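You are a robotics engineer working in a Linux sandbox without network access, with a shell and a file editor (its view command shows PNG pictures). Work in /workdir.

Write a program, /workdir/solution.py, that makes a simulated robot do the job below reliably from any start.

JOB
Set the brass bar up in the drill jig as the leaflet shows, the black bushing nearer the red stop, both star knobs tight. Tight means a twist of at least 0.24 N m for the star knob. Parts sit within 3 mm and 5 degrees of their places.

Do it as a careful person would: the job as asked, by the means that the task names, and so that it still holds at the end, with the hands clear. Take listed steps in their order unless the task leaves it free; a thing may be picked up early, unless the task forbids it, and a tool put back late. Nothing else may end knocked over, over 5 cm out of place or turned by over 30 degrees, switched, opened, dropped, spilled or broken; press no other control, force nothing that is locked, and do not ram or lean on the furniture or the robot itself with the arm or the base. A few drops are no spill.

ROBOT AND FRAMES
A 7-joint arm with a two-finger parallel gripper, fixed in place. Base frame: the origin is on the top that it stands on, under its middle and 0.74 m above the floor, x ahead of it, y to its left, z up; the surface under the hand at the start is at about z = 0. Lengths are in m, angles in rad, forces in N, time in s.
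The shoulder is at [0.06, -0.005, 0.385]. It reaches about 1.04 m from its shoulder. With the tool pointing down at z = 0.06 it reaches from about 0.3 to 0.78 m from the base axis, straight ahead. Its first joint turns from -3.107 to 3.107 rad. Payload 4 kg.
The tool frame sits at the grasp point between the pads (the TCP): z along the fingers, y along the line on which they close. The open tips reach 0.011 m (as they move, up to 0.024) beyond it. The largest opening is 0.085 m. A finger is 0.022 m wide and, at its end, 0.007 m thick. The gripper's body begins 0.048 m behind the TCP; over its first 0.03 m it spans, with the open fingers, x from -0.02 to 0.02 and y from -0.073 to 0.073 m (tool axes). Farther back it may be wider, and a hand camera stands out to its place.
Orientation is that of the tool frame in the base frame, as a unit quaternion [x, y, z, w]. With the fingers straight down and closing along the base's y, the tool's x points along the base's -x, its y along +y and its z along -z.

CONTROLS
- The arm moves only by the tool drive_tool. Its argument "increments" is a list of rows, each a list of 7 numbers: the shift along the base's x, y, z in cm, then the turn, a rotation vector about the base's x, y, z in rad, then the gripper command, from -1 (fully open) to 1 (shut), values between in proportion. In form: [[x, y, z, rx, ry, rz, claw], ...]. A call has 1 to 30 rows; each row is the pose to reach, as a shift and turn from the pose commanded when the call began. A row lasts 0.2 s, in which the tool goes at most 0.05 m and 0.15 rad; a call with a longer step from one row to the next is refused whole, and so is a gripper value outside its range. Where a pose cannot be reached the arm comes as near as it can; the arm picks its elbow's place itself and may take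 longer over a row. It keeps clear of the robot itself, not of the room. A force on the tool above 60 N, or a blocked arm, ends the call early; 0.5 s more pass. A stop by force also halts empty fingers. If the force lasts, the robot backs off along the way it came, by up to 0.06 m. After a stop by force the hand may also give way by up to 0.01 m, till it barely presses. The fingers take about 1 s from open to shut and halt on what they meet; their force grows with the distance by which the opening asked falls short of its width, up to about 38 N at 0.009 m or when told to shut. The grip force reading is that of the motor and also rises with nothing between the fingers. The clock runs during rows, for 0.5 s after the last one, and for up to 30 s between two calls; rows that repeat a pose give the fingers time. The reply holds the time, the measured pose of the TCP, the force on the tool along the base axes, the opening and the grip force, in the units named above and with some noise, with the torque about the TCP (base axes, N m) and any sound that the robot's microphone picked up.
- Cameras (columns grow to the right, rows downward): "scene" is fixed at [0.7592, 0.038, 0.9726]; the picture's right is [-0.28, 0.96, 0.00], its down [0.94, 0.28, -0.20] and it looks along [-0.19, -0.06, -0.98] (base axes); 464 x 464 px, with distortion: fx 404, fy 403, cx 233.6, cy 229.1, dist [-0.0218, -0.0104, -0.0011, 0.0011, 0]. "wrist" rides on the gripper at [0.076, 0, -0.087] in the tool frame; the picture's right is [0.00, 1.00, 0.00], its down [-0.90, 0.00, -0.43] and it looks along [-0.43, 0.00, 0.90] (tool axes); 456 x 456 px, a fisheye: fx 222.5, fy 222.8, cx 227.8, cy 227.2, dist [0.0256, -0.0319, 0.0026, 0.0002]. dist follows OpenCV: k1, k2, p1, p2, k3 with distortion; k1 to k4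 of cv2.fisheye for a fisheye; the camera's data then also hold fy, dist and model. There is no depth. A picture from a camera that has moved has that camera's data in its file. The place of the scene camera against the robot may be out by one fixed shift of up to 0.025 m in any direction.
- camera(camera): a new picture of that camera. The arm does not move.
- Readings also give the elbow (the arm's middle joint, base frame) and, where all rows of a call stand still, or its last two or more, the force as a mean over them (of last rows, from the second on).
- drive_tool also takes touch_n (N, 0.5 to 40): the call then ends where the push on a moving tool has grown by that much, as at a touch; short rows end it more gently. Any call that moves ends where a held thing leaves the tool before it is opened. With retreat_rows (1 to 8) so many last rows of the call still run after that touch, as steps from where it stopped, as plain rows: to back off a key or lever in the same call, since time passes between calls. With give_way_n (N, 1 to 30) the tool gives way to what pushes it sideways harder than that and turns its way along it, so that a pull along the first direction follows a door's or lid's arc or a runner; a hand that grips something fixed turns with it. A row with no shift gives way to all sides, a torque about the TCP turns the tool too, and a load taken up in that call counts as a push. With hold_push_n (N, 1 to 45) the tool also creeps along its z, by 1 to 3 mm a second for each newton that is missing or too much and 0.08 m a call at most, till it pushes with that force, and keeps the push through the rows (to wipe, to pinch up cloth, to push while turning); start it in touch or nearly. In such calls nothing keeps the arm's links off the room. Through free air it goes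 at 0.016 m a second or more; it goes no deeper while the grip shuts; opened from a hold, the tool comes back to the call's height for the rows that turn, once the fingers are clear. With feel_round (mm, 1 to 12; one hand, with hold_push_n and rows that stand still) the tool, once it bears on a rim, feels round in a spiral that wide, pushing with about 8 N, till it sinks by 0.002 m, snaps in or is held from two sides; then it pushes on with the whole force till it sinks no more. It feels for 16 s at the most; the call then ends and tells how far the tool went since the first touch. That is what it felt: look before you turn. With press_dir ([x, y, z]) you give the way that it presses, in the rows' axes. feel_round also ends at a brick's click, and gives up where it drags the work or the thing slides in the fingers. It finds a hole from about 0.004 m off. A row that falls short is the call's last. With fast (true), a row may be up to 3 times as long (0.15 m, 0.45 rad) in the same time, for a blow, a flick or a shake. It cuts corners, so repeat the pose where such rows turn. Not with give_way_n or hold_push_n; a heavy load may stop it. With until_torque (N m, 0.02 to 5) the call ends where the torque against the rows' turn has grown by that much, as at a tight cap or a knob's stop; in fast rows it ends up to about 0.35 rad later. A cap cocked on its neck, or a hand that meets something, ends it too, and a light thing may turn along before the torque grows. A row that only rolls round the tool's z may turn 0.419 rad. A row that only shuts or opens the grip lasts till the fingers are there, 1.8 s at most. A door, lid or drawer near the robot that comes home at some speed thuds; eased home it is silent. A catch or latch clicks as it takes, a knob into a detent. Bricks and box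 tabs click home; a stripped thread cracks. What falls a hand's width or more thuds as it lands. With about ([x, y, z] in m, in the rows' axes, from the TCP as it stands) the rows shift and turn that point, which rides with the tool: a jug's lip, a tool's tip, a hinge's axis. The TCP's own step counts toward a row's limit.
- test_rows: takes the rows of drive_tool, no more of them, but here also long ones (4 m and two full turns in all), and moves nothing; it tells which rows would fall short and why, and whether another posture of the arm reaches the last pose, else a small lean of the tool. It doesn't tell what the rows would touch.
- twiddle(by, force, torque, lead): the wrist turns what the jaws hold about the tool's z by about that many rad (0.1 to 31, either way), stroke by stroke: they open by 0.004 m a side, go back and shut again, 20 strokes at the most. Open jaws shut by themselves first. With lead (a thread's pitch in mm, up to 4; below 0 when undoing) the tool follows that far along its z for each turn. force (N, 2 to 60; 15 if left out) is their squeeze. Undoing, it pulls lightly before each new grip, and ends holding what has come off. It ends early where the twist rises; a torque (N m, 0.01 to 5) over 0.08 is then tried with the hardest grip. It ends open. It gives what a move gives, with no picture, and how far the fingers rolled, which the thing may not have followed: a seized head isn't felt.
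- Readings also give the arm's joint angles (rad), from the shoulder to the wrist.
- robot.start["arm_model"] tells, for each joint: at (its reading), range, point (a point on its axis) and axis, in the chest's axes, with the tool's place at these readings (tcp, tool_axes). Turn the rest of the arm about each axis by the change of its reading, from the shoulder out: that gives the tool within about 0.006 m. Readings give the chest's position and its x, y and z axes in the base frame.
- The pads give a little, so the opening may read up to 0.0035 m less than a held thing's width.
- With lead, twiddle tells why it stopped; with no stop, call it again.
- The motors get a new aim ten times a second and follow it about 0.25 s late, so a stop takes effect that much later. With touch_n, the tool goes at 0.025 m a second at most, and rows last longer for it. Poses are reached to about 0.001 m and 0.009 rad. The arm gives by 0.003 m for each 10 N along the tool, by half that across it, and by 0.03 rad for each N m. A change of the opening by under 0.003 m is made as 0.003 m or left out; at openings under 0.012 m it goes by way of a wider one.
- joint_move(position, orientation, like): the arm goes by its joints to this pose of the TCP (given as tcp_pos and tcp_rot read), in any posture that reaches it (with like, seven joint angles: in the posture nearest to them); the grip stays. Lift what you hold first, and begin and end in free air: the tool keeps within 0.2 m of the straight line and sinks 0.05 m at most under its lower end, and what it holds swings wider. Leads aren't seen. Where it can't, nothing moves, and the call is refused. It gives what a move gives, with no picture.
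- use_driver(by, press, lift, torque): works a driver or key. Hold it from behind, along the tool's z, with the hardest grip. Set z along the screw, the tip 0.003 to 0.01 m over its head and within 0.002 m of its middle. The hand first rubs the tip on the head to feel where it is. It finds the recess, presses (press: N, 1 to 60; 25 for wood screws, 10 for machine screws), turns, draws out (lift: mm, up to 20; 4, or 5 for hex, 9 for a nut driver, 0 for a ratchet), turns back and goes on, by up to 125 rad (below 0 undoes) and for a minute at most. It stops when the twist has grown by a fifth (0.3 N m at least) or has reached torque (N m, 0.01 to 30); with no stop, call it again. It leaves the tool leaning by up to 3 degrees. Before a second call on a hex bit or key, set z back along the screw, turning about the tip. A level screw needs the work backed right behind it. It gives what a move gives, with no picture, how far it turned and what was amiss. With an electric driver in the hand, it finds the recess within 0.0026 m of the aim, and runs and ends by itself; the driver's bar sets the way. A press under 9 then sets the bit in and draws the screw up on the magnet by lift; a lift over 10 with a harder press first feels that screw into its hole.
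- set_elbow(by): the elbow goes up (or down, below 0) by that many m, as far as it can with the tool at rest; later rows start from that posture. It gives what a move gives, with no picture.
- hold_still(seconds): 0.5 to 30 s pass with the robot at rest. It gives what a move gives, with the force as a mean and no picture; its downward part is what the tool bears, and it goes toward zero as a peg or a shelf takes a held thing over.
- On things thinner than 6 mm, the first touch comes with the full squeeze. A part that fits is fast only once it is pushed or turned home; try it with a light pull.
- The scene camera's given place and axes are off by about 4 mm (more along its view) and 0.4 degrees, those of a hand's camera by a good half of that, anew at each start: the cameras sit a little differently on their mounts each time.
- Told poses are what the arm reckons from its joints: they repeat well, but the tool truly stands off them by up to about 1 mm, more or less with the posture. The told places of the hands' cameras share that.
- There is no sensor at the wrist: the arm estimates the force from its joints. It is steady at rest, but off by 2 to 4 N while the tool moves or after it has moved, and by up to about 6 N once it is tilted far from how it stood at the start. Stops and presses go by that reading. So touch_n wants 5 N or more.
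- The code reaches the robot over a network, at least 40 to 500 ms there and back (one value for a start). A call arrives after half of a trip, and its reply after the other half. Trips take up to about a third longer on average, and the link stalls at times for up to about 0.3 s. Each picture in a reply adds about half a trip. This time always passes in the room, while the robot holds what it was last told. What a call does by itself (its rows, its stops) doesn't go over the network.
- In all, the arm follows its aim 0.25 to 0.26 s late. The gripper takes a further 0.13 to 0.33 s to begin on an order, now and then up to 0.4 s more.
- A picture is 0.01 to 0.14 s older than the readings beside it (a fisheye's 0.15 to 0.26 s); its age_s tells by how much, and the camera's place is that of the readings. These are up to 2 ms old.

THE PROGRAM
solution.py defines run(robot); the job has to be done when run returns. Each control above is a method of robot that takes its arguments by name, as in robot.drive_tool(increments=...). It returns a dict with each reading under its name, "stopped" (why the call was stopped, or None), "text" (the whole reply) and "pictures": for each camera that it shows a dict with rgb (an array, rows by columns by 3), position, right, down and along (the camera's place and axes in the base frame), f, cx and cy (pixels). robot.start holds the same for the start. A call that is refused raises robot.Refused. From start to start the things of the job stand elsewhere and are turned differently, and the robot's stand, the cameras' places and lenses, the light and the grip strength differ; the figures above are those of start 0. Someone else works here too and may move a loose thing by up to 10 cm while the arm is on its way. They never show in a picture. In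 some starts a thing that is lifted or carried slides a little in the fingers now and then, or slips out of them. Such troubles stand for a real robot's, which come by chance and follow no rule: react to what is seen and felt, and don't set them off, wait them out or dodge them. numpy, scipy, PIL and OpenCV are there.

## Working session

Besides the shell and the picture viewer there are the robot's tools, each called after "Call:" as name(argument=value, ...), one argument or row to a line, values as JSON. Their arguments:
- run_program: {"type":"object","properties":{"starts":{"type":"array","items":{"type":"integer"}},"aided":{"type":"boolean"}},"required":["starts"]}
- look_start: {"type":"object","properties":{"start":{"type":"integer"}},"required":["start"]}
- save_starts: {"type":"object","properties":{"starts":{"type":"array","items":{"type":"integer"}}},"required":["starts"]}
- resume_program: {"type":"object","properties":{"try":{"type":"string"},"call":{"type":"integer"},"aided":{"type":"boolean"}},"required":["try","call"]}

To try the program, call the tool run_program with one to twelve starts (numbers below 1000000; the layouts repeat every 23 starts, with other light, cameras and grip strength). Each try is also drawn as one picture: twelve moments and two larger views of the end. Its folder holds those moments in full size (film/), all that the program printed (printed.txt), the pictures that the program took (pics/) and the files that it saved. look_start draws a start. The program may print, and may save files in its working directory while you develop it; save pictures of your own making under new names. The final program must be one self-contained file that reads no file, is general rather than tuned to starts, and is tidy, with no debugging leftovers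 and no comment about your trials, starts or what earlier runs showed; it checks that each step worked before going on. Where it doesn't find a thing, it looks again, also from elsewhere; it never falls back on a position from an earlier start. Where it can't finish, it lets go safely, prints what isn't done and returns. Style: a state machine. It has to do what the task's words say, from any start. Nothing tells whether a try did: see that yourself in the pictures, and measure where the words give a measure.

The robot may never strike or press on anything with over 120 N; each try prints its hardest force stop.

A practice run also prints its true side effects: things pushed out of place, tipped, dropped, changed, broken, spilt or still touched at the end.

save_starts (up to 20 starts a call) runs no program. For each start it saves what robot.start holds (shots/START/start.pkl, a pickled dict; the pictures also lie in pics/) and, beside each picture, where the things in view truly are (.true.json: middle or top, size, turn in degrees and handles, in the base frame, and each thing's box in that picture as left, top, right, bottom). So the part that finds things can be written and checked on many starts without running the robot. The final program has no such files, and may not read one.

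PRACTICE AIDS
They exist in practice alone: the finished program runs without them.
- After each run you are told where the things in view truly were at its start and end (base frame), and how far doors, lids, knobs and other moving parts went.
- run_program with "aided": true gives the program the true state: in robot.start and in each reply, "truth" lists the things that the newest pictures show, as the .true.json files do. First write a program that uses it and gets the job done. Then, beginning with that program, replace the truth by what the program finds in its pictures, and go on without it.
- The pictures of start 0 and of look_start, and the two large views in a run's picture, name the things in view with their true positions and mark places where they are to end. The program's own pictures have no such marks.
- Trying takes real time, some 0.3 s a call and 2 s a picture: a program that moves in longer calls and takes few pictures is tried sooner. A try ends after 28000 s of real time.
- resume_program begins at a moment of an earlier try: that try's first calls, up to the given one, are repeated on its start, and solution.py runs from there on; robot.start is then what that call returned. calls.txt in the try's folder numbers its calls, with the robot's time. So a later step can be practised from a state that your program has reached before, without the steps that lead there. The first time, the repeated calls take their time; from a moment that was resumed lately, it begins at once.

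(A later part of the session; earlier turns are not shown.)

```bash
cd /workdir && cat src/40_arm.py src/50_plan.py
```

```text
# ---------------------------------------------------------------- the arm and the hand

FULL_OPENING = 0.085
CAMERA_MOUNT = pose((0.076, 0, -0.0866), np.array([[0, -0.9031, -0.4294],
                                                   [1, 0, 0],
                                                   [0, -0.4294, 0.9031]]))


def fingertip(opening):
    """How far the fingertips reach beyond the TCP; their links swing forward as they close."""
    return np.sqrt(0.057 ** 2 - (opening / 2 - 0.006) ** 2) - 0.0328


def slab_points(outline, half_x, spacing):
    """Points along a (y, z) outline in mm, repeated across the width in x."""
    outline = np.array(outline, float)
    rim = np.vstack([np.linspace(a, b, int(np.linalg.norm(b - a) / spacing) + 2)[:-1]
                     for a, b in zip(outline, np.roll(outline, -1, axis=0))])
    across = np.linspace(-half_x, half_x, int(2 * half_x / spacing) + 2)
    return np.vstack([np.c_[np.full(len(rim), x), rim] for x in across])


def box_points(x0, x1, half_y, z0, z1):
    outline = [(-half_y, z0), (half_y, z0), (half_y, z1), (-half_y, z1)]
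    return slab_points(outline, (x1 - x0) / 2, 16) + ((x0 + x1) / 2, 0, 0)


HAND_BODY = MM * np.vstack(
    [slab_points([(-20, -48), (20, -48), (43, -80), (43, -103), (-43, -103), (-43, -80)], 21, 15),
     box_points(-58, -33, 19, -126, -85),           # connector
     box_points(65, 90, 17, -122, -85),             # camera
     box_points(90, 103, 17, -118, -94),
     box_points(35, 85, 47, -178, -136)]            # vision module
    + [circle(12) * 39 + (0, 0, z) for z in range(-103, -260, -22)])


def finger_outlines(opening):
    """(y, z) outlines in mm and half widths of one finger's pad, backing and links."""
    y, tip = opening / 2 / MM, fingertip(opening) / MM
    knuckle = np.interp(opening, (0, 0.05, FULL_OPENING), (-68, -80, -94))
    return [([(y, tip), (y + 7, tip), (y + 7, tip - 38), (y, tip - 38)], 11),
            ([(y + 7, tip - 6), (y + 13, tip - 10), (y + 14, tip - 38), (y + 7, tip - 38)], 8),
            ([(y + 2, tip - 38), (y + 15, tip - 37), (y + 34, tip - 45),
              (66 + y / 4, knuckle), (13, -85)], 18)]


def hand_points(opening):
    finger = np.vstack([slab_points(outline, half, 9) for outline, half in finger_outlines(opening)])
    return np.vstack([finger * MM, finger * (MM, -MM, MM), HAND_BODY])


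def hand_solids(opening):
    """The fingers and the palm, slightly enlarged, as they stand in the wrist camera's way."""
    y, tip = opening / 2 / MM, fingertip(opening) / MM
    shape = Shape().box(-23, 23, -45, 45, -100, -46, edges=False)
    for side in (-1, 1):
        shape.box(-12, 12, *sorted((side * (y - 0.3), side * (y + 15))), tip - 40, tip + 1, False)
        shape.box(-21, 21, *sorted((side * (y - 0.3), side * (y + 38))), -100, tip - 36, False)
    return shape.body


def hand_pose(position, along, camera_side):
    """A tool pose from the fingers' direction and the side that the camera is to be on."""
    z = unit(along)
    y = unit(np.cross(z, camera_side))
    return pose(position, np.c_[np.cross(y, z), y, z])


class Kinematics:
    """Forward and inverse kinematics from the arm's own description."""

    LOW = np.array([-2.85, -2.0, -2.85, 0.25, -2.85, -1.9, -2.87])
    HIGH = np.array([2.85, 2.0, 2.85, 2.46, 2.85, 1.9, 2.87])
    POSTURE_WEIGHT = np.array([0.05, 0.05, 1.0, 0.05, 0.5, 0.05, 0.02])

    def __init__(self, start):
        model = start["arm_model"]
        chest = pose(start["chest position"], np.array(start["chest axes"]).T)
        self.zero = np.array(model["at"])
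        self.points = apply(chest, model["point"])
        self.axes = unit(np.array(model["axis"]) @ chest[:3, :3].T)
        self.tool = chest @ pose(model["tcp"], turn(turn_vector(np.array(model["tool_axes"]).T)))
        self.wrist = apply(inverse(self.tool), self.points[5])

    def forward(self, joints):
        """The tool's pose, and a point and the axis of each joint."""
        link, points, axes = np.eye(4), np.zeros((7, 3)), np.zeros((7, 3))
        for i, angle in enumerate(joints - self.zero):
            points[i], axes[i] = apply(link, self.points[i]), link[:3, :3] @ self.axes[i]
            rotation = turn(self.axes[i] * angle)
            link = link @ pose(self.points[i] - rotation @ self.points[i], rotation)
        return link @ self.tool, points, axes

    def in_reach(self, target):
        wrist = target[..., :3, :3] @ self.wrist + target[..., :3, 3]
        stretch = np.linalg.norm(wrist - self.points[1], axis=-1)
        return (stretch > 0.255) & (stretch < 0.728)

    def solve(self, target, near=None):
        """Joint angles for a tool pose, elbow up or else close to the given ones; or None."""
        if not self.in_reach(target):
            return None
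        if near is None:
            wrist = apply(target, self.wrist) - self.points[1]
            near = np.array([np.arctan2(wrist[1], wrist[0]), 0.7, 0, 1.6, 0, 0.8, 0])
            camera_side = self.forward(near)[0][:3, :3].T @ target[:3, 0]
            near[6] = -np.arctan2(camera_side[1], camera_side[0])
        joints = np.array(near)
        for _ in range(40):
            tool, points, axes = self.forward(joints)
            error = difference(target, tool) * (1, 1, 1, 0.3, 0.3, 0.3)
            jacobian = np.vstack([np.cross(axes, tool[:3, 3] - points).T, 0.3 * axes.T])
            beyond = np.clip(joints, self.LOW + 0.05, self.HIGH - 0.05) - joints
            weight = 1e-5 * (self.POSTURE_WEIGHT + 50.0 * (beyond != 0))
            pull = 1e-5 * (self.POSTURE_WEIGHT * (near - joints) + 50.0 * beyond)
            step = np.linalg.solve(jacobian.T @ jacobian + np.diag(weight + 1e-5),
                                   jacobian.T @ error + pull)
            joints = joints + step * min(1.0, 0.4 / (np.abs(step).max() + 1e-9))
            if np.abs(step).max() < 0.01 and np.linalg.norm(error) < 0.001:
                inside = (joints > self.LOW).all() and (joints < self.HIGH).all()
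                return joints if inside else None
        return None

    def link_points(self, joints):
        """The tool's pose, and points along the upper arm, the forearm and the wrist."""
        tool, points, _ = self.forward(joints)
        wrist = apply(tool, (0, 0, -0.25))
        return tool, np.vstack([np.linspace(points[2], points[3], 4),
                                np.linspace(points[3], points[5], 8), wrist])


class Trouble(Exception):
    """A step did not go as planned; the state machine decides what follows."""


class Arm:
    """The robot's controls, with its last readings and the pose last asked of it."""

    def __init__(self, robot):
        self.robot = robot
        self.kinematics = Kinematics(robot.start)
        self.claw = -1.0
        self.read(robot.start)

    def read(self, reply, aim=None):
        self.pose = pose(reply["tcp_pos"], Rotation.from_quat(reply["tcp_rot"]).as_matrix())
        self.joints = np.array(reply["joint angles"])
        self.opening = reply["gripper_width"]
        self.stopped = reply["stopped"]
        lost = aim is None or self.stopped or np.linalg.norm((aim - self.pose)[:3, 3]) > 0.008
        self.aim = self.pose if lost else aim

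    def drive(self, steps, **options):
        rows = [[*(100 * step[:3]), *step[3:], self.claw] for step in steps]
        reply = self.robot.drive_tool(increments=np.array(rows).tolist(), **options)
        self.read(reply, nudged(self.aim, steps[-1]))

    def move(self, target, stride=0.02, **options):
        """A straight move. The stride is the length of a row."""
        step = difference(target, self.aim)
        count = max(np.linalg.norm(step[:3]) / stride, np.linalg.norm(step[3:]) / 0.1)
        count = min(int(count) + 1, 29)
        self.drive([step * min(1, (i + 1) / count) for i in range(count + 1)], **options)

    def sweep(self, path, angle, stride, **options):
        """Follows poses round an axis, given as a function of the angle. Tells how far it got."""
        angles = [*np.linspace(0, angle, int(angle / stride) + 2)[1:], angle]
        self.drive([difference(path(by), self.aim) for by in angles], **options)
        return np.linalg.norm(difference(self.aim, path(0))[3:])

    def rest(self):
        self.read(self.robot.hold_still(seconds=0.5), self.aim)

    def set_opening(self, opening):
        self.claw = float(np.clip(1 - 2 * opening / FULL_OPENING, -1, 1))
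        self.drive(np.zeros((3, 6)))

    def swing(self, joints, target=None):
        """A move by the joints, in two halves if the robot will not make it in one."""
        target = self.kinematics.forward(joints)[0] if target is None else target
        try:
            self.read(self.robot.joint_move(
                position=target[:3, 3].tolist(), like=joints.tolist(),
                orientation=Rotation.from_matrix(target[:3, :3]).as_quat().tolist()), target)
        except self.robot.Refused:
            if np.abs(joints - self.joints).max() < 0.3:
                raise
            self.swing((joints + self.joints) / 2)
            if not self.stopped:
                self.swing(joints, target)


class Room:
    """Clearances and routes for the arm among solids, for one opening and one held thing."""

    LINK_RADIUS = 0.06

    def __init__(self, kinematics, solids, opening, load=None):
        self.kinematics = kinematics
        self.solids, self.all_solids = solids, solids + STAND
        self.points = hand_points(opening)
        if load is not None:
            self.points = np.vstack([self.points, load])

    def gap(self, tool):
        """The least distance between the hand and anything else."""
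        return self.all_solids.gap(apply(tool, self.points))

    def arm_gap(self, joints):
        tool, links = self.kinematics.link_points(joints)
        return min(self.gap(tool), self.solids.gap(links) - self.LINK_RADIUS)

    def posture(self, tool, margin, near=None):
        """Joint angles that hold the tool there with this much room, or None."""
        if not self.kinematics.in_reach(tool) or self.gap(tool) < margin:
            return None
        joints = self.kinematics.solve(tool, near)
        return joints if joints is not None and self.arm_gap(joints) >= margin else None

    def free_turn(self, path, joints):
        """How far the hand can follow a path of poses, given as a function of an angle."""
        angle = 0.0
        while angle < 2.65 and (joints := self.posture(path(angle + 0.1), 0, joints)) is not None:
            angle += 0.1
        return angle

    def is_free(self, a, b, margin):
        share, length = 0.0, np.abs(b - a) @ (0.9, 0.9, 0.6, 0.65, 0.35, 0.35, 0.12) + 1e-6
        while share < 1:
            gap = self.arm_gap(a + share * (b - a))
            if gap < margin:
                return False
            share += max(gap, 0.006) / length
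        return True

    def ways_out(self, joints):
        """Postures to pass on leaving or reaching the given one: raised, or drawn back."""
        tool = self.kinematics.forward(joints)[0]
        outward = unit(tool[:3, 3] * (1, 1, 0)) * np.sign(0.5 - np.linalg.norm(tool[:2, 3]))
        yield []
        for rise in (0.03, 0.07, 0.13, 0.22):
            for way in (EZ, -tool[:3, 2], EZ + 0.6 * outward):
                raised = self.kinematics.solve(shifted(tool, rise * way), joints)
                if raised is not None:
                    yield [raised]

    def route(self, start, goal):
        """A list of postures that leads from start to goal through free air, or None."""
        ends = [min(0.02, 0.7 * self.arm_gap(joints) - 0.001) for joints in (start, goal)]
        if self.is_free(start, goal, 0.02) or (
                np.abs(goal - start).max() < 0.5 and self.is_free(start, goal, min(ends))):
            return [goal]
        exits, entries = ([way for way in self.ways_out(joints)
                           if not way or self.is_free(joints, way[0], margin)]
                          for joints, margin in zip((start, goal), ends))
        pairs = sorted((i + j, i, j) for i in range(len(exits)) for j in range(len(entries)))
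        for detour in (False, True):
            for _, i, j in pairs:
                a, b = (exits[i] or [start])[0], (entries[j] or [goal])[0]
                stops = [a, b]
                if detour:
                    halfway = (a + b) / 2
                    stops.insert(1, np.array([halfway[0], 0.4, 0, 1.6, 0, 1.0, halfway[6]]))
                if all(self.is_free(p, q, 0.02) for p, q in zip(stops, stops[1:])):
                    return exits[i] + stops[1:-1] + entries[j] + [goal]
        return None


# ---------------------------------------------------------------- planning views and grasps

APPROACH = 0.045        # length of the straight move down to a part
LEAST_GAP = 1 * MM
STEEPEST = 1.15         # rad that the hand may lean
PAD_HALF_WIDTH, PAD_LENGTH = 11, 24


def tool_tilt(tool):
    return np.arccos(np.clip(-tool[..., 2, 2], -1, 1))


def wrist_roll(tool):
    """The angle from the direction away from the arm's base to the camera's side of the hand."""
    x, y = (tool[..., :2, 3] - 0.3 * tool[..., :2, 2]).T
    closing_x, closing_y = tool[..., :2, 1].T
    return np.arctan2(closing_x * x + closing_y * y, closing_x * y - closing_y * x)


def vantages(target, distance, earlier, roll, firmly):
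    """Tool poses that show the target from another side than the earlier eyes, the best first.
    They keep near the given roll of the wrist, the more so the larger `firmly` is."""
    leans = [np.zeros(3)] + [tilt * axis for tilt in (0.3, 0.6) for axis in circle(6)]
    sights = unit(np.array([(0, 0.1, 1), (0.45, -0.1, 1), (-0.45, -0.1, 1), (0, -0.45, 1)]))
    options = []
    for side in circle(12):
        for lean in leans:
            tool = pose(target, turn(lean) @ hand_pose(target, -EZ, side)[:3, :3])
            camera = tool @ CAMERA_MOUNT
            effort = firmly * abs(wrist_roll(tool) - roll) + 0.4 * tool_tilt(tool)
            for back in -sights @ camera[:3, :3].T:
                cost = effort + 3 * (angle_between(back, EZ) - min(0.5, 0.1 / distance)) ** 2
                cost += sum(3 * max(0, 0.75 - angle_between(back, eye - target)) for eye in earlier)
                options += [(cost + 2 * (far - 1), tool, target + far * distance * back - camera[:3, 3])
                            for far in (1, 1.25, 1.55, 2)]
    options.sort(key=lambda option: option[0])
    return (shifted(tool, by) for _, tool, by in options)


@dataclass(eq=False)
class Grip:
    """A way to hold a part: the tool's pose in the part's frame."""
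    tool: np.ndarray
    width: float
    cost: float = 0.0


def grips(kind):
    """The ways to pinch a kind of part, leaving out those that its symmetries give."""
    found = []
    for hold in kind.holds:
        frame = flat_pose(*np.array(hold.middle) * MM, hold.yaw)
        across, along = (np.linspace(-half, half, 9) for half in hold.half_size)
        patch = np.stack(np.meshgrid(across, [0], along), axis=-1).reshape(-1, 3)
        reaches = [reach for reach in (9, 6.5, 4.5, 3.5, 2, 0.5, -1, -3) if reach <= hold.deepest]
        for pitch, aside, reach in product(range(-180, 180, 5), (0, -5, 5), reaches):
            rotation = turn(np.radians(pitch) * EY) @ np.diag([-1.0, 1.0, -1.0])
            x, _, z = (patch @ rotation).T
            share = np.mean((np.abs(x - aside) < PAD_HALF_WIDTH + 0.1)
                            & (z < reach) & (z > reach - PAD_LENGTH))
            past = reach + min(np.ptp(z) / 2, 6)        # by which the pads pass the touched line
            if share >= 0.4 and past >= 2:
                tcp = np.array([aside * MM, 0, reach * MM - fingertip(hold.width * MM)])
                cost = (hold.cost + 2 * (1 - share) ** 2 + 0.06 * abs(aside) + 0.6 * max(0, 3.5 - past)
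                        + 0.02 * (hold.deepest - reach) + 0.02 * (pitch % 10))
                found.append(Grip(frame @ pose(rotation @ tcp, rotation), hold.width * MM, cost))
    return found


@dataclass
class Landing:
    """The hand at a part that is taken or left, with the way there."""
    tool: np.ndarray
    opening: float
    hover: np.ndarray
    cost: float
    joints: np.ndarray = None       # at the hover


@dataclass
class Goal:
    """Where a part may be left, how far straight down it goes there, and the hand's most tilt."""
    place: np.ndarray
    rise: float = 0.025
    steepest: float = STEEPEST
    seat: Seat = None


@dataclass
class Plan:
    grip: Grip
    taking: Landing
    leaving: Landing
    goal: Goal
    cost: float


class GraspPlanner:
    """Chooses one grip that works both where a part lies and where it is to go."""

    def __init__(self, kinematics, solids):
        self.kinematics, self.solids = kinematics, solids
        self.rooms = {}

    def room(self, opening):
        if opening not in self.rooms:
            self.rooms[opening] = Room(self.kinematics, self.solids, opening)
        return self.rooms[opening]

    def landing(self, tool, width, rise, ways):
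        """A landing at this tool pose if the hand has room there and on one of the ways."""
        if self.room(width).gap(tool) < LEAST_GAP:
            return None
        found, pinched = [], apply(tool, [(0, 0, fingertip(width) - 0.006)])
        for spare, penalty in ((0.018, 0), (0.010, 0.15), (0.006, 0.4)):
            room = self.room(width + spare)
            if room.gap(tool) < LEAST_GAP:
                continue
            for way in ways:
                gaps = [room.gap(shifted(tool, way * up)) for up in np.linspace(0.005, rise, 4)]
                hover = shifted(tool, way * rise)
                if min(gaps) >= LEAST_GAP and self.kinematics.in_reach(hover):
                    squeeze = 0.06 * max(0, 5 - min(gaps) / MM) ** 2 + 0.03 * max(0, 20 - gaps[-1] / MM)
                    blind = self.solids.hide(pinched, apply(hover, CAMERA_MOUNT[:3, 3]))[0]
                    found.append(Landing(tool, width + spare, hover, penalty + squeeze + 0.5 * blind))
                    if squeeze == 0:
                        return min(found, key=lambda landing: landing.cost)
        return min(found, key=lambda landing: landing.cost, default=None)

    def is_reachable(self, landing):
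        room = self.room(landing.opening)
        landing.joints = room.posture(landing.hover, LEAST_GAP)
        return (landing.joints is not None
                and room.posture(landing.tool, LEAST_GAP, landing.joints) is not None)

    def options(self, place, symmetries, grip, roll, steepest):
        """The tool poses of one grip on a part at that place, and a first guess at their cost."""
        tools = place @ symmetries @ grip.tool
        tools = tools[(tool_tilt(tools) < steepest) & (np.abs(tools[:, 2, 1]) < 0.52)
                      & self.kinematics.in_reach(tools)]
        costs = 0.8 * tool_tilt(tools) ** 2 + 3 * tools[:, 2, 1] ** 2
        costs += 0.05 * np.abs(wrist_roll(tools) - roll)
        return tools[costs.argsort()], np.sort(costs)

    def best_landing(self, options, width, rise, ways):
        """The cheapest of these tool poses that the arm can reach, with its whole cost."""
        best = None
        for tool, cost in zip(*options):
            if best and cost >= best.cost - 0.05:
                break
            landing = self.landing(tool, width, rise, ways(tool))
            if landing and (not best or cost + landing.cost < best.cost) and self.is_reachable(landing):
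                landing.cost += cost
                best = landing
        return best

    def leaving(self, kind, grip, goal, roll):
        """The best landing that leaves a held part at the goal."""
        options = self.options(goal.place, kind.symmetries, grip, roll, goal.steepest)
        return self.best_landing(options, grip.width, goal.rise, lambda tool: [EZ])

    def plan(self, part, goals, grips, roll, limit):
        """The cheapest plan under the limit that brings the part to one of the goals, or None."""
        kind, ranked = part.kind, []
        for grip in grips:
            takes = self.options(part.place, kind.symmetries, grip, roll, STEEPEST)
            for goal in goals if len(takes[1]) else []:
                leaves = self.options(goal.place, kind.symmetries, grip, 0, goal.steepest)
                if len(leaves[1]):
                    ranked.append((grip.cost + takes[1][0] + leaves[1][0], grip, takes, goal))
        best, takings = None, {}
        for least, grip, takes, goal in sorted(ranked, key=lambda entry: entry[0]):
            if least >= limit:
                break
            if grip not in takings:
                takings[grip] = self.best_landing(takes, grip.width, APPROACH,
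                                                  lambda tool: [-tool[:3, 2], EZ])
            taking = takings[grip]
            leaving = taking and self.leaving(kind, grip, goal, 0)
            cost = grip.cost + taking.cost + leaving.cost if leaving else np.inf
            if cost < limit:
                best, limit = Plan(grip, taking, leaving, goal, cost), cost - 0.2
        return best


GRIPS = {kind: grips(kind) for kind in {seat.kind for seat in SEATS}}
```

```bash
cd /workdir && cat src/55_site.py && sed -n 1,330p src/60_job.py
```

```text
# ---------------------------------------------------------------- the workplace

class Site:
    """What is known of the bench, and the arm's ways of moving and looking there."""

    def __init__(self, robot):
        self.robot, self.arm = robot, Arm(robot)
        self.correction = np.eye(4)         # from the camera's told place to its true one
        self.camera_shift = (apply(self.arm.pose, CAMERA_MOUNT[:3, 3])
                             - robot.start["pictures"]["wrist"]["position"])
        self.board = self.jig = self.mat = None
        self.furniture = NO_SOLIDS
        self.unknown = 0.28                 # the height up to which things not yet seen may stand
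        self.parts = []
        self.memories = {}                  # views of the bench and of the jig, with the parts in them
        self.mirages = []                   # what looked like a part, where the fingers found none
        self.load = None                    # the part in the hand
        self.held = None                    # its pose in the tool frame

    def loose(self, kind=None):
        return [part for part in self.parts if not part.seat and kind in (None, part.kind)]

    def seated(self):
        return [part for part in self.parts if part.seat]

    def lacks(self, kind):
        return (sum(part.kind is kind and part.is_real for part in self.parts)
                < sum(seat.kind is kind for seat in SEATS))

    def is_on_jig(self, part):
        return JIG.body.at(self.jig).tops(apply(part.place, part.kind.skin)).any()

    def bodies(self, parts, without=None):
        return sum((part.body for part in parts if part not in (without, self.load)), NO_SOLIDS)

    def floor(self, without=None):
        """The board, the jig and what is seated in it."""
        return (KIT_BOARD.body.at(self.board) + JIG.body.at(self.jig)
                + self.bodies(self.seated(), without))

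    def screens(self, without=None):
        """All that may stand between the camera and a part."""
        return (self.floor(without) + self.bodies(self.loose(), without)
                + (self.furniture + STAND).grown(6 * MM))

    def things(self, without):
        """All that rises above the board."""
        return JIG.body.at(self.jig) + self.furniture + STAND + self.bodies(self.parts, without)

    def obstacles(self, without=None):
        solids = BENCH.grown(self.unknown)
        if self.jig is None:
            return solids
        uncertain = self.furniture + self.bodies(self.loose(), without)
        return solids + self.floor(without) + uncertain.grown(2 * MM)

    def room(self):
        load = apply(self.held, self.load.kind.skin) if self.load else None
        return Room(self.arm.kinematics, self.obstacles(), self.arm.opening, load)

    def finder(self, views, without=None, sort=Finder):
        return sort(views, self.mat, self.floor(without), self.screens(without))

    def check_move(self):
        if self.arm.stopped:
            raise Trouble(f"a move was stopped: {self.arm.stopped}")

    def travel(self, tool, room, margin, near=None):
        """Goes to a tool pose through free air; False if there is no room there or no way."""
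        joints = room.posture(tool, margin, near)
        way = joints is not None and room.route(self.arm.joints, joints)
        for posture in way or []:
            try:
                self.arm.swing(posture, tool if posture is joints else None)
            except self.robot.Refused:
                return False
            self.check_move()
        return bool(way)

    def open_hand(self):
        """Opens the fingers fully, higher up if there is no room for that here."""
        arm = self.arm
        if arm.claw > -1:
            if Room(arm.kinematics, self.obstacles(), FULL_OPENING).gap(arm.pose) < 0.005:
                arm.move(shifted(arm.aim, 0.05 * EZ), touch_n=25)
            arm.set_opening(FULL_OPENING)

    def look(self):
        self.arm.rest()
        picture = self.robot.camera(camera="wrist")["pictures"]["wrist"]
        picture = {**picture, "position": picture["position"] + self.camera_shift}
        return View(picture, self.correction, self.arm)

    def look_at(self, target, distance, earlier=(), without=None, roll=None):
        """A list with one view of the target from a new side, or none if there is no such place."""
        room, screens = self.room(), self.screens(without)
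        around = target + 0.012 * np.vstack([circle(4), EZ])
        around = around[screens.distance(around) > MM]
        wish = (wrist_roll(self.arm.pose), 0.15) if roll is None else (roll, 1.0)
        for tool in vantages(target, distance, [view.eye for view in earlier], *wish):
            if (self.arm.kinematics.in_reach(tool)
                    and screens.hide(around, apply(tool, CAMERA_MOUNT[:3, 3])).sum() <= 1
                    and self.travel(tool, room, 0.022)):
                return [self.look()]
        return []

    def look_round(self, target, distance, without=None):
        """Views of the target from two sides."""
        views = self.look_at(target, distance, (), without)
        return views and views + self.look_at(target, distance, views, without)

    def remember(self, name, views):
        self.memories[name] = views, [Part(part.kind, part.place.copy()) for part in self.parts]

    def repeat_views(self):
        """Takes the remembered views again."""
        repeated = []
        for views, parts in self.memories.values():
            gone, come = (
                self.bodies([part for part in these if not part.is_among(those, 0.004)]).grown(4 * MM)
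                for these, those in ((parts, self.parts), (self.parts, parts)))
            for earlier in views:
                if self.travel(earlier.tool, self.room(), 0.005, earlier.joints):
                    repeated.append(RepeatedView(self.look(), earlier, gone, come))
        return repeated

    def add_parts(self, views, frame, zone):
        """Adds the loose parts in a zone that are not known yet; doubtful ones only if some lack."""
        kinds = [kind for kind in GRIPS if kind is not PIN or not any(p.kind is PIN for p in self.parts)]
        found = self.finder(views).find_all(kinds, frame, zone)
        log("found", [(p.kind.name[:5], round(p.share, 2), round(p.merit, 2), off(p)) for p in found])
        for part in sorted(found, key=lambda part: -part.merit):
            wanted = part.is_real or any(map(self.lacks, lookalikes(part.kind)))
            if wanted and not self.is_mirage(part):
                self.parts.append(part)

    def is_mirage(self, part):
        """Whether a find may be the board's label, or is where the fingers have found nothing."""
        if part.kind is PIN and not part.certain and LABEL.at(self.board).gap(part.middle[None]) < 0.004:
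            return True
        mirages = [mirage for mirage in self.mirages if mirage.kind is part.kind]
        return part.merit < 0.35 and part.is_among(mirages, 0.015)

    def add_parts_near(self, views, spot, reach):
        self.add_parts(views, pose(spot * (1, 1, 0)), (-reach, reach, -reach, reach))

    def refit_jig(self, views):
        """Follows the jig if it has shifted; False if the views do not show it near its place."""
        screens = self.bodies(self.parts)
        if self.load:
            screens += self.load.kind.shape.body.at(self.arm.pose @ self.held)
        jig, share = fit(JIG, self.jig, views, screens, FLAT, WIDE_FIT)
        log("jig", difference(jig, self.jig) * 1000, round(share, 2))
        if share > 0.25:
            self.move_jig(jig)
        return share > 0.25

    def move_jig(self, jig):
        for part in self.seated():
            part.place = jig @ inverse(self.jig) @ part.place
        self.jig = jig

    def free_spots(self, part):
        """Level places with room round them where the part can be set down, the handiest first."""
        points = apply(self.board, lattice(-0.2, 0.44, -0.2, 0.2, 0.02).reshape(-1, 3))
        floor = self.floor()
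        tops = np.array([floor.tops(points + by) for by in circle(8) * (part.kind.radius + 0.008)])
        points[:, 2] = tops[0]
        room = self.things(part).distance(points + 0.015 * EZ) - part.kind.radius
        costs = (3 * np.abs(np.linalg.norm(points, axis=1) - 0.52) + 10 * np.maximum(0, 0.1 - room)
                 + 0.5 * np.linalg.norm(points - part.middle, axis=1))
        costs[(np.ptp(tops, axis=0) > MM) | (room < 0.025)] = np.inf
        while np.isfinite(costs).any():
            spot = points[costs.argmin()]
            costs[np.linalg.norm(points - spot, axis=1) < 0.08] = np.inf
            yield spot


# ---------------------------------------------------------------- the job

HOVER_GAP = 0.008       # between a held part and what it is to go onto, for the last look
TOUCH = 8.0             # N
FINGER_ROOM = 0.04      # beside a part, that an open finger may need
DRAG = 0.024            # a round part rolls half as far as the fingers go on top of it
TIGHT = 0.45            # N m; the reading is rough, so this is well over what the job asks
PROBES = MM * np.vstack([(0, 0, 0), 2 * circle(6)[[0, 3, 1, 4, 2, 5]], (4, 0, 0), (-4, 0, 0)])
SLIDES = MM * np.arange(-10, 25, 2)     # by which a part may have sunk between the fingers
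THREAD_PITCH = 1.25 * MM
THREAD_LENGTH = 7.5 * MM
MOST_TURN = 60          # rad, well over what the thread takes
SIXTH = np.pi / 3
STROKES = SIXTH * np.array([0.5, 1.5, 2.5])     # a knob that follows these looks different after
KNOB_OPENING = 0.045    # at which the fingers go back round a knob
LEAST_SHARE = 0.15      # of a part's edges, to confirm that it is where it is expected
MOST_SETBACKS = 12      # for one seat
MOST_STEPS = 800        # from state to state, in the whole job

# Zones (x0, x1, y0, y1) and spots to look at, in the frame of the jig on its board.
LEAFLET_ZONE, TUB_ZONE = (-0.05, 0.35, 0.27, 0.39), (0.58, 0.70, -0.02, 0.14)
PARTS_ZONE = (-0.35, 0.55, -0.3, 0.3)
SURVEY_SPOTS = (-0.17, 0.09), (-0.17, -0.07), (0.14, -0.12), (0.38, -0.12), (0.4, 0.06), (0.14, 0.15)


class Thread:
    """The hand's way round a stud. Angles count clockwise from where the knob was set on."""

    def __init__(self, knob, tool, drop):
        self.stud, self.drop = pose(knob[:3, 3]), max(0, drop)
        self.grasp = inverse(self.stud) @ tool
        self.angle = 0.0                # of the hand
        self.turned = 0.0               # in all strokes
        self.end = self.stroke = 0.0    # the hand's last angle, and the longest stroke up to it

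    def tool(self, by, advance):
        """The tool's pose that much further round, with the knob turned on by the advance."""
        sunk = min(self.drop, (self.turned + advance) * THREAD_PITCH / (2 * np.pi))
        return self.stud @ flat_pose(0, 0, -sunk, -self.angle - by) @ self.grasp


class Job:
    """The state machine. Each state is a method that returns the next state, or None at the end."""

    def __init__(self, robot):
        self.robot, self.site = robot, Site(robot)
        self.arm = self.site.arm
        self.wide_views = []
        self.seat = self.part = self.plan = self.thread = None
        self.seated_tool = None     # the tool's pose when the held part is home
        self.grasped = None         # the held part's pose in the tool frame when it was taken
        self.unseen_at = None       # where a part was last not made out from above it
        self.lost = set()           # the kinds of which a part has gone since it was seen
        self.searches = {}          # for each kind of part, the places left to look for one
        self.setbacks = self.misses = self.drags = 0

    def run(self):
        state, steps = self.find_jig, 0
        while state:
            log("--", state.__name__)
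            steps += 1
            if steps == MOST_STEPS:
                state = self.give_up
            try:
                state = state()
            except (Trouble, ValueError, self.robot.Refused) as trouble:
                print(f"{state.__name__}: {trouble}")
                log("TROUBLE", trouble, "" if isinstance(trouble, Trouble) else traceback.format_exc())
                self.setbacks += 1
                if state == self.give_up:
                    break
                state = self.recover if self.setbacks <= MOST_SETBACKS else self.give_up
        log("steps", steps)
        for seat in self.empty_seats():
            print(f"Not done: the {seat.name} is not in place.")

    def empty_seats(self):
        return [seat for seat in SEATS if all(part.seat is not seat for part in self.site.parts)]

    # ------------------------------------------------------------ getting to know the bench

    def find_jig(self):
        """Looks from where the hand is, then higher up with the wrist rolled, then from elsewhere."""
        arm, site = self.arm, self.site
        here, view = np.array((*arm.pose[:2, 3], 0.36)), site.look()
        tools = [hand_pose(place, -EZ, turn(roll * EZ) @ place)
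                 for place in (here, (0.5, 0, 0.36), (0.35, -0.3, 0.36), (0.4, 0.25, 0.36))
                 for roll in (0, 2, -2)]
        while True:
            jig, share = find_jig(view)
            log("jig found", round(share, 2))
            if share > 0.3:
                site.board, site.jig, self.wide_views = jig, jig, [view]
                return self.find_furniture
            self.rise_to(0.36)
            while tools and not site.travel(tools[0], site.room(), 0.02):
                tools.pop(0)
            if not tools:
                print("The jig is nowhere to be seen.")
                return None
            view = site.look()
            tools.pop(0)

    def rise_to(self, height):
        if self.arm.pose[2, 3] < height - 0.005:
            self.arm.move(shifted(self.arm.aim, (height - self.arm.pose[2, 3]) * EZ))

    def find_furniture(self):
        site = self.site
        self.rise_to(0.33)
        for target in ((0.47, 0.05, 0.01), (0.3, 0.1, 0.01), (0.08, 0.12, 0.01)):
            self.wide_views += site.look_at(apply(site.board, target), 0.42)
        self.place_furniture()
        site.unknown = 0.045
        site.parts = [Part(PIN, site.board @ PIN_SOCKET, certain=True)]
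        return self.calibrate_camera

    def place_furniture(self):
        """Fits the leaflet and the tub. Where one is not made out, its whole zone is kept clear of."""
        site = self.site
        site.furniture = NO_SOLIDS
        for shape, zone in ((LEAFLET, LEAFLET_ZONE), (TUB, TUB_ZONE)):
            others = JIG.body.at(site.jig) + STAND + site.furniture
            place, share = find_standing(shape, site.board, zone, self.wide_views, others)
            log("furniture", fmt(inverse(site.board) @ place), round(share, 2))
            corners = [site.board @ pose((x, y, 0)) for x in zone[:2] for y in zone[2:]]
            for place in [place] if share > LEAST_SHARE else corners:
                site.furniture += shape.body.at(place)
        site.mat = mat_hue(site.board, self.wide_views, JIG.body.at(site.jig) + STAND)

    def calibrate_camera(self):
        site, views = self.site, []
        middle = apply(site.jig, (0, 0, 0.046))
        side = -1 if wrist_roll(self.arm.pose) < 0 else 1
        for distance, roll in ((0.24, 0.7), (0.18, 2.3), (0.15, 1.3), (0.15, -0.7), (0.18, -2.3)):
            views += site.look_at(middle, distance, views[-2:], roll=side * roll)
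        start, _ = search(JIG, site.jig @ spins(360)[[0, 1, -1]], grid(0.012, 0.001), views)[0]
        correction, jig = calibrate(JIG, start, views)
        log("calibration", fmt(correction), fmt(jig), round(fit(JIG, jig, views)[1], 2))
        if len(views) < 3 or fit(JIG, jig, views)[1] < 0.3:
            raise Trouble("the jig does not look as expected from close by")
        site.parts[0].place = jig @ inverse(site.board) @ site.parts[0].place
        site.correction, site.board, site.jig = correction, jig, jig
        for view in self.wide_views:
            view.pose = view.told @ correction
        self.place_furniture()
        return self.survey

    def survey(self):
        site, views = self.site, []
        site.open_hand()
        for x, y in SURVEY_SPOTS:
            views += site.look_at(apply(site.board, (x, y, 0.01)), 0.27)
        site.parts = site.seated() + site.loose(PIN)
        site.add_parts(views, site.board, PARTS_ZONE)
        site.remember("bench", views)
        site.unknown = 0
        site.remember("jig", self.watch_jig())
        return self.choose

    # ------------------------------------------------------------ finding the next part

    def choose(self):
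        site, empty = self.site, self.empty_seats()
        if not empty:
            return self.finish
        if empty[0] is not self.seat:
            self.seat, self.setbacks = empty[0], 0
            log("==", self.seat.name)
        self.lost = set(filter(site.lacks, self.lost))
        if self.lost:
            doubtful = [part for part in site.loose() if part.kind in self.lost and not part.is_real]
            self.part = doubtful[0] if doubtful else None
            return self.inspect if self.part else self.compare
        kind = self.seat.kind
        if site.loose(kind):
            self.part = max(site.loose(kind), key=lambda part: (site.is_on_jig(part), part.merit))
            return self.inspect
        alike = [part for part in site.loose() if part.kind in lookalikes(kind) and not part.inspected]
        self.part = min(alike, key=lambda part: part.merit, default=None)
        return self.inspect if self.part else self.search

    def forget(self, part, last_place):
        """Drops a part from what is known. If it really was there, it is sought from there."""
        self.site.parts.remove(part)
        if part.is_real:
            self.lost.add(part.kind)
            self.plan_search(part.kind, last_place)

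    def plan_search(self, kind, origin):
        """Lists the places to look for a missing part, from where it was last outward."""
        site = self.site
        places = apply(site.board, lattice(-0.32, 0.48, -0.24, 0.24, 0.16).reshape(-1, 3))
        places = places[(site.furniture + STAND).distance(places + 0.01 * EZ) > 0]
        places = np.vstack([origin * (1, 1, 0), places])
        self.searches[kind] = sorted(places, key=lambda place: np.linalg.norm(place - origin))

    def compare(self):
        """Looks for a lost part by what has changed on the bench."""
        site, kind = self.site, self.lost.pop()
        self.rise_to(0.13)
        site.open_hand()
        finder = site.finder(site.repeat_views(), sort=ChangeFinder)
        part = finder.find(kind, site.board, PARTS_ZONE, site.parts)
        if part and not site.is_mirage(part):
            site.parts.append(part)
        return self.choose

    def search(self):
        site, kind = self.site, self.seat.kind
        if kind not in self.searches:
            self.plan_search(kind, apply(site.board, (0.15, 0, 0)))
        if not self.searches[kind]:
            print(f"The {kind.name} is nowhere to be seen.")
            return self.give_up
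        site.open_hand()
        spot = self.searches[kind].pop(0)
        views = site.look_round(spot + (site.floor().tops(spot[None])[0] + 0.01) * EZ, 0.21)
        if views:
            site.add_parts_near(views, spot, 0.13)
        return self.choose

    def watch_jig(self):
        """Views of the jig from two sides, by which its place is brought up to date."""
        site = self.site
        site.open_hand()
        for distance in (0.15, 0.26):
            views = site.look_round(apply(site.jig, (0, 0, 0.105)), distance)
            if views and site.refit_jig(views):
                return views
        jig, share = max((find_jig(view, on_board=False) for view in views),
                         key=lambda result: result[1], default=(None, 0))
        if share < 0.28:
            raise Trouble("the jig is not to be seen")
        site.move_jig(jig)
        return views

    def inspect(self):
        site, part = self.site, self.part
        site.open_hand()
        views = site.look_round(part.middle, 0.15 + part.kind.radius / 2, part)
        if not views:
            self.forget(part, part.middle)
            raise Trouble(f"found no place from which to see the {part.kind.name}")
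        found = self.recognise(part, views)
        if not found:
            log("gone")
            self.forget(part, part.middle)
            site.add_parts_near(views, part.middle, 0.13)
            return self.choose
        found = replace(found, place=found.kind.squared_up(found.place),
                        inspected=True, certain=part.certain)
        self.part = site.parts[site.parts.index(part)] = found
        self.update_neighbours(views)
        if found.kind is not self.seat.kind or self.lost:
            return self.choose
        if np.linalg.norm(found.middle - part.middle) > 0.015:
            raise Trouble(f"the {part.kind.name} is not where it seemed to be")
        if found.kind is not KNOB and self.is_home(found.place):
            return self.check_seat
        return self.plan_grasp

    def recognise(self, part, views):
        """What close views show where the part was last seen, or None."""
        finder, kind = self.site.finder(views, part), part.kind
        if kind is not PIN:
            kinds = [kind] if part.certain else [other for other in lookalikes(kind) if other is not PIN]
            found = finder.identify(kinds, part.middle, part)
        elif part.place[2, 2] ** 2 > 0.98:      # it mirrors what is round it, and may be in a socket
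            found = finder.refine(PIN, PIN.levelled(part.place), views, FLAT)
        else:
            found = finder.settle(finder.refine(PIN, part.place, views), views)
        log("inspect", found.kind.name, fmt(inverse(self.site.board) @ found.place), round(found.share, 2), round(found.merit, 2), off(found))
        if found.merit > Finder.LEAST_MERIT or part.certain and found.share > LEAST_SHARE:
            return found
        return None

    def update_neighbours(self, views):
        site = self.site
        for other in site.loose():
            if other is not self.part and np.linalg.norm(other.middle - self.part.middle) < 0.13:
                finder = site.finder(views, other)
                found = finder.settle(finder.refine(other.kind, other.place, views), views)
                if found.merit > max(Finder.LEAST_MERIT, 0.7 * other.merit) and other.kind is not PIN:
                    other.place = found.place
        site.add_parts_near(views, self.part.middle, 0.09)

    def is_home(self, place, raised=0.0):
        """Whether a part with this place sits in the present seat, or at most so much above."""
        kind, home = self.seat.kind, self.site.jig @ self.seat.place
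        height = np.clip(place[2, 3] - home[2, 3], 0, raised)
        distance, angle = kind.offset(place, shifted(home, height * EZ))
        if kind is KNOB:
            angle = angle_between(place[:3, 2], EZ)
        log("home?", round(distance * 1000, 1), round(np.degrees(angle), 1), round(height * 1000, 1))
        return distance < 0.0025 and angle < 0.075

    # ------------------------------------------------------------ planning

    def seat_goal(self):
        seat = self.seat
        return Goal(self.site.jig @ seat.place, seat.depth + HOVER_GAP,
                    0.2 if seat.kind is KNOB else 0.65, seat)

    def staging_goals(self):
        """Lists of places to set the part down for a new grip: upright first, then other ways."""
        kind = self.part.kind
        spots = list(self.site.free_spots(self.part))
        spots = (spots[self.setbacks % 3:] or spots)[:2]
        rests = list(kind.rests)
        if kind in (BLACK_BUSHING, GOLD_BUSHING):       # too low on its head to be laid down flat
            rests.insert(-1, kind.resting(turn(np.radians(TOPPLING))))
        for rest in rests:
            headings = spins(1 if kind.is_round and abs(rest[2, 2]) > 0.99 else 8)
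            places = [pose(spot) @ heading @ rest for spot in spots for heading in headings]
            yield [Goal(place) for place in places
                   if kind is BAR or place[:3, 2] @ unit(place[:3, 3] * (1, 1, 0)) < 0.2]

    def find_plan(self, direct):
        """A plan that brings the part to one of the direct goals or else to a free spot; or None."""
        part, grips = self.part, GRIPS[self.part.kind]
        planner = GraspPlanner(self.arm.kinematics, self.site.obstacles(part))
        roll = 2.5 * np.sin(2 * self.setbacks) if self.setbacks else wrist_roll(self.arm.pose)
        plan = planner.plan(part, direct, grips, roll, 4)
        for goals in self.staging_goals():
            plan = plan or planner.plan(part, goals, grips, roll, 8)
        if plan: log("plan", round(plan.cost, 2), "direct" if plan.goal.seat else fmt(inverse(self.site.board) @ plan.goal.place), "open", round(plan.taking.opening, 3), "tilts", np.degrees([tool_tilt(plan.taking.tool), tool_tilt(plan.leaving.tool)]), "grip", fmt(inverse(plan.grip.tool)))
        return plan
```

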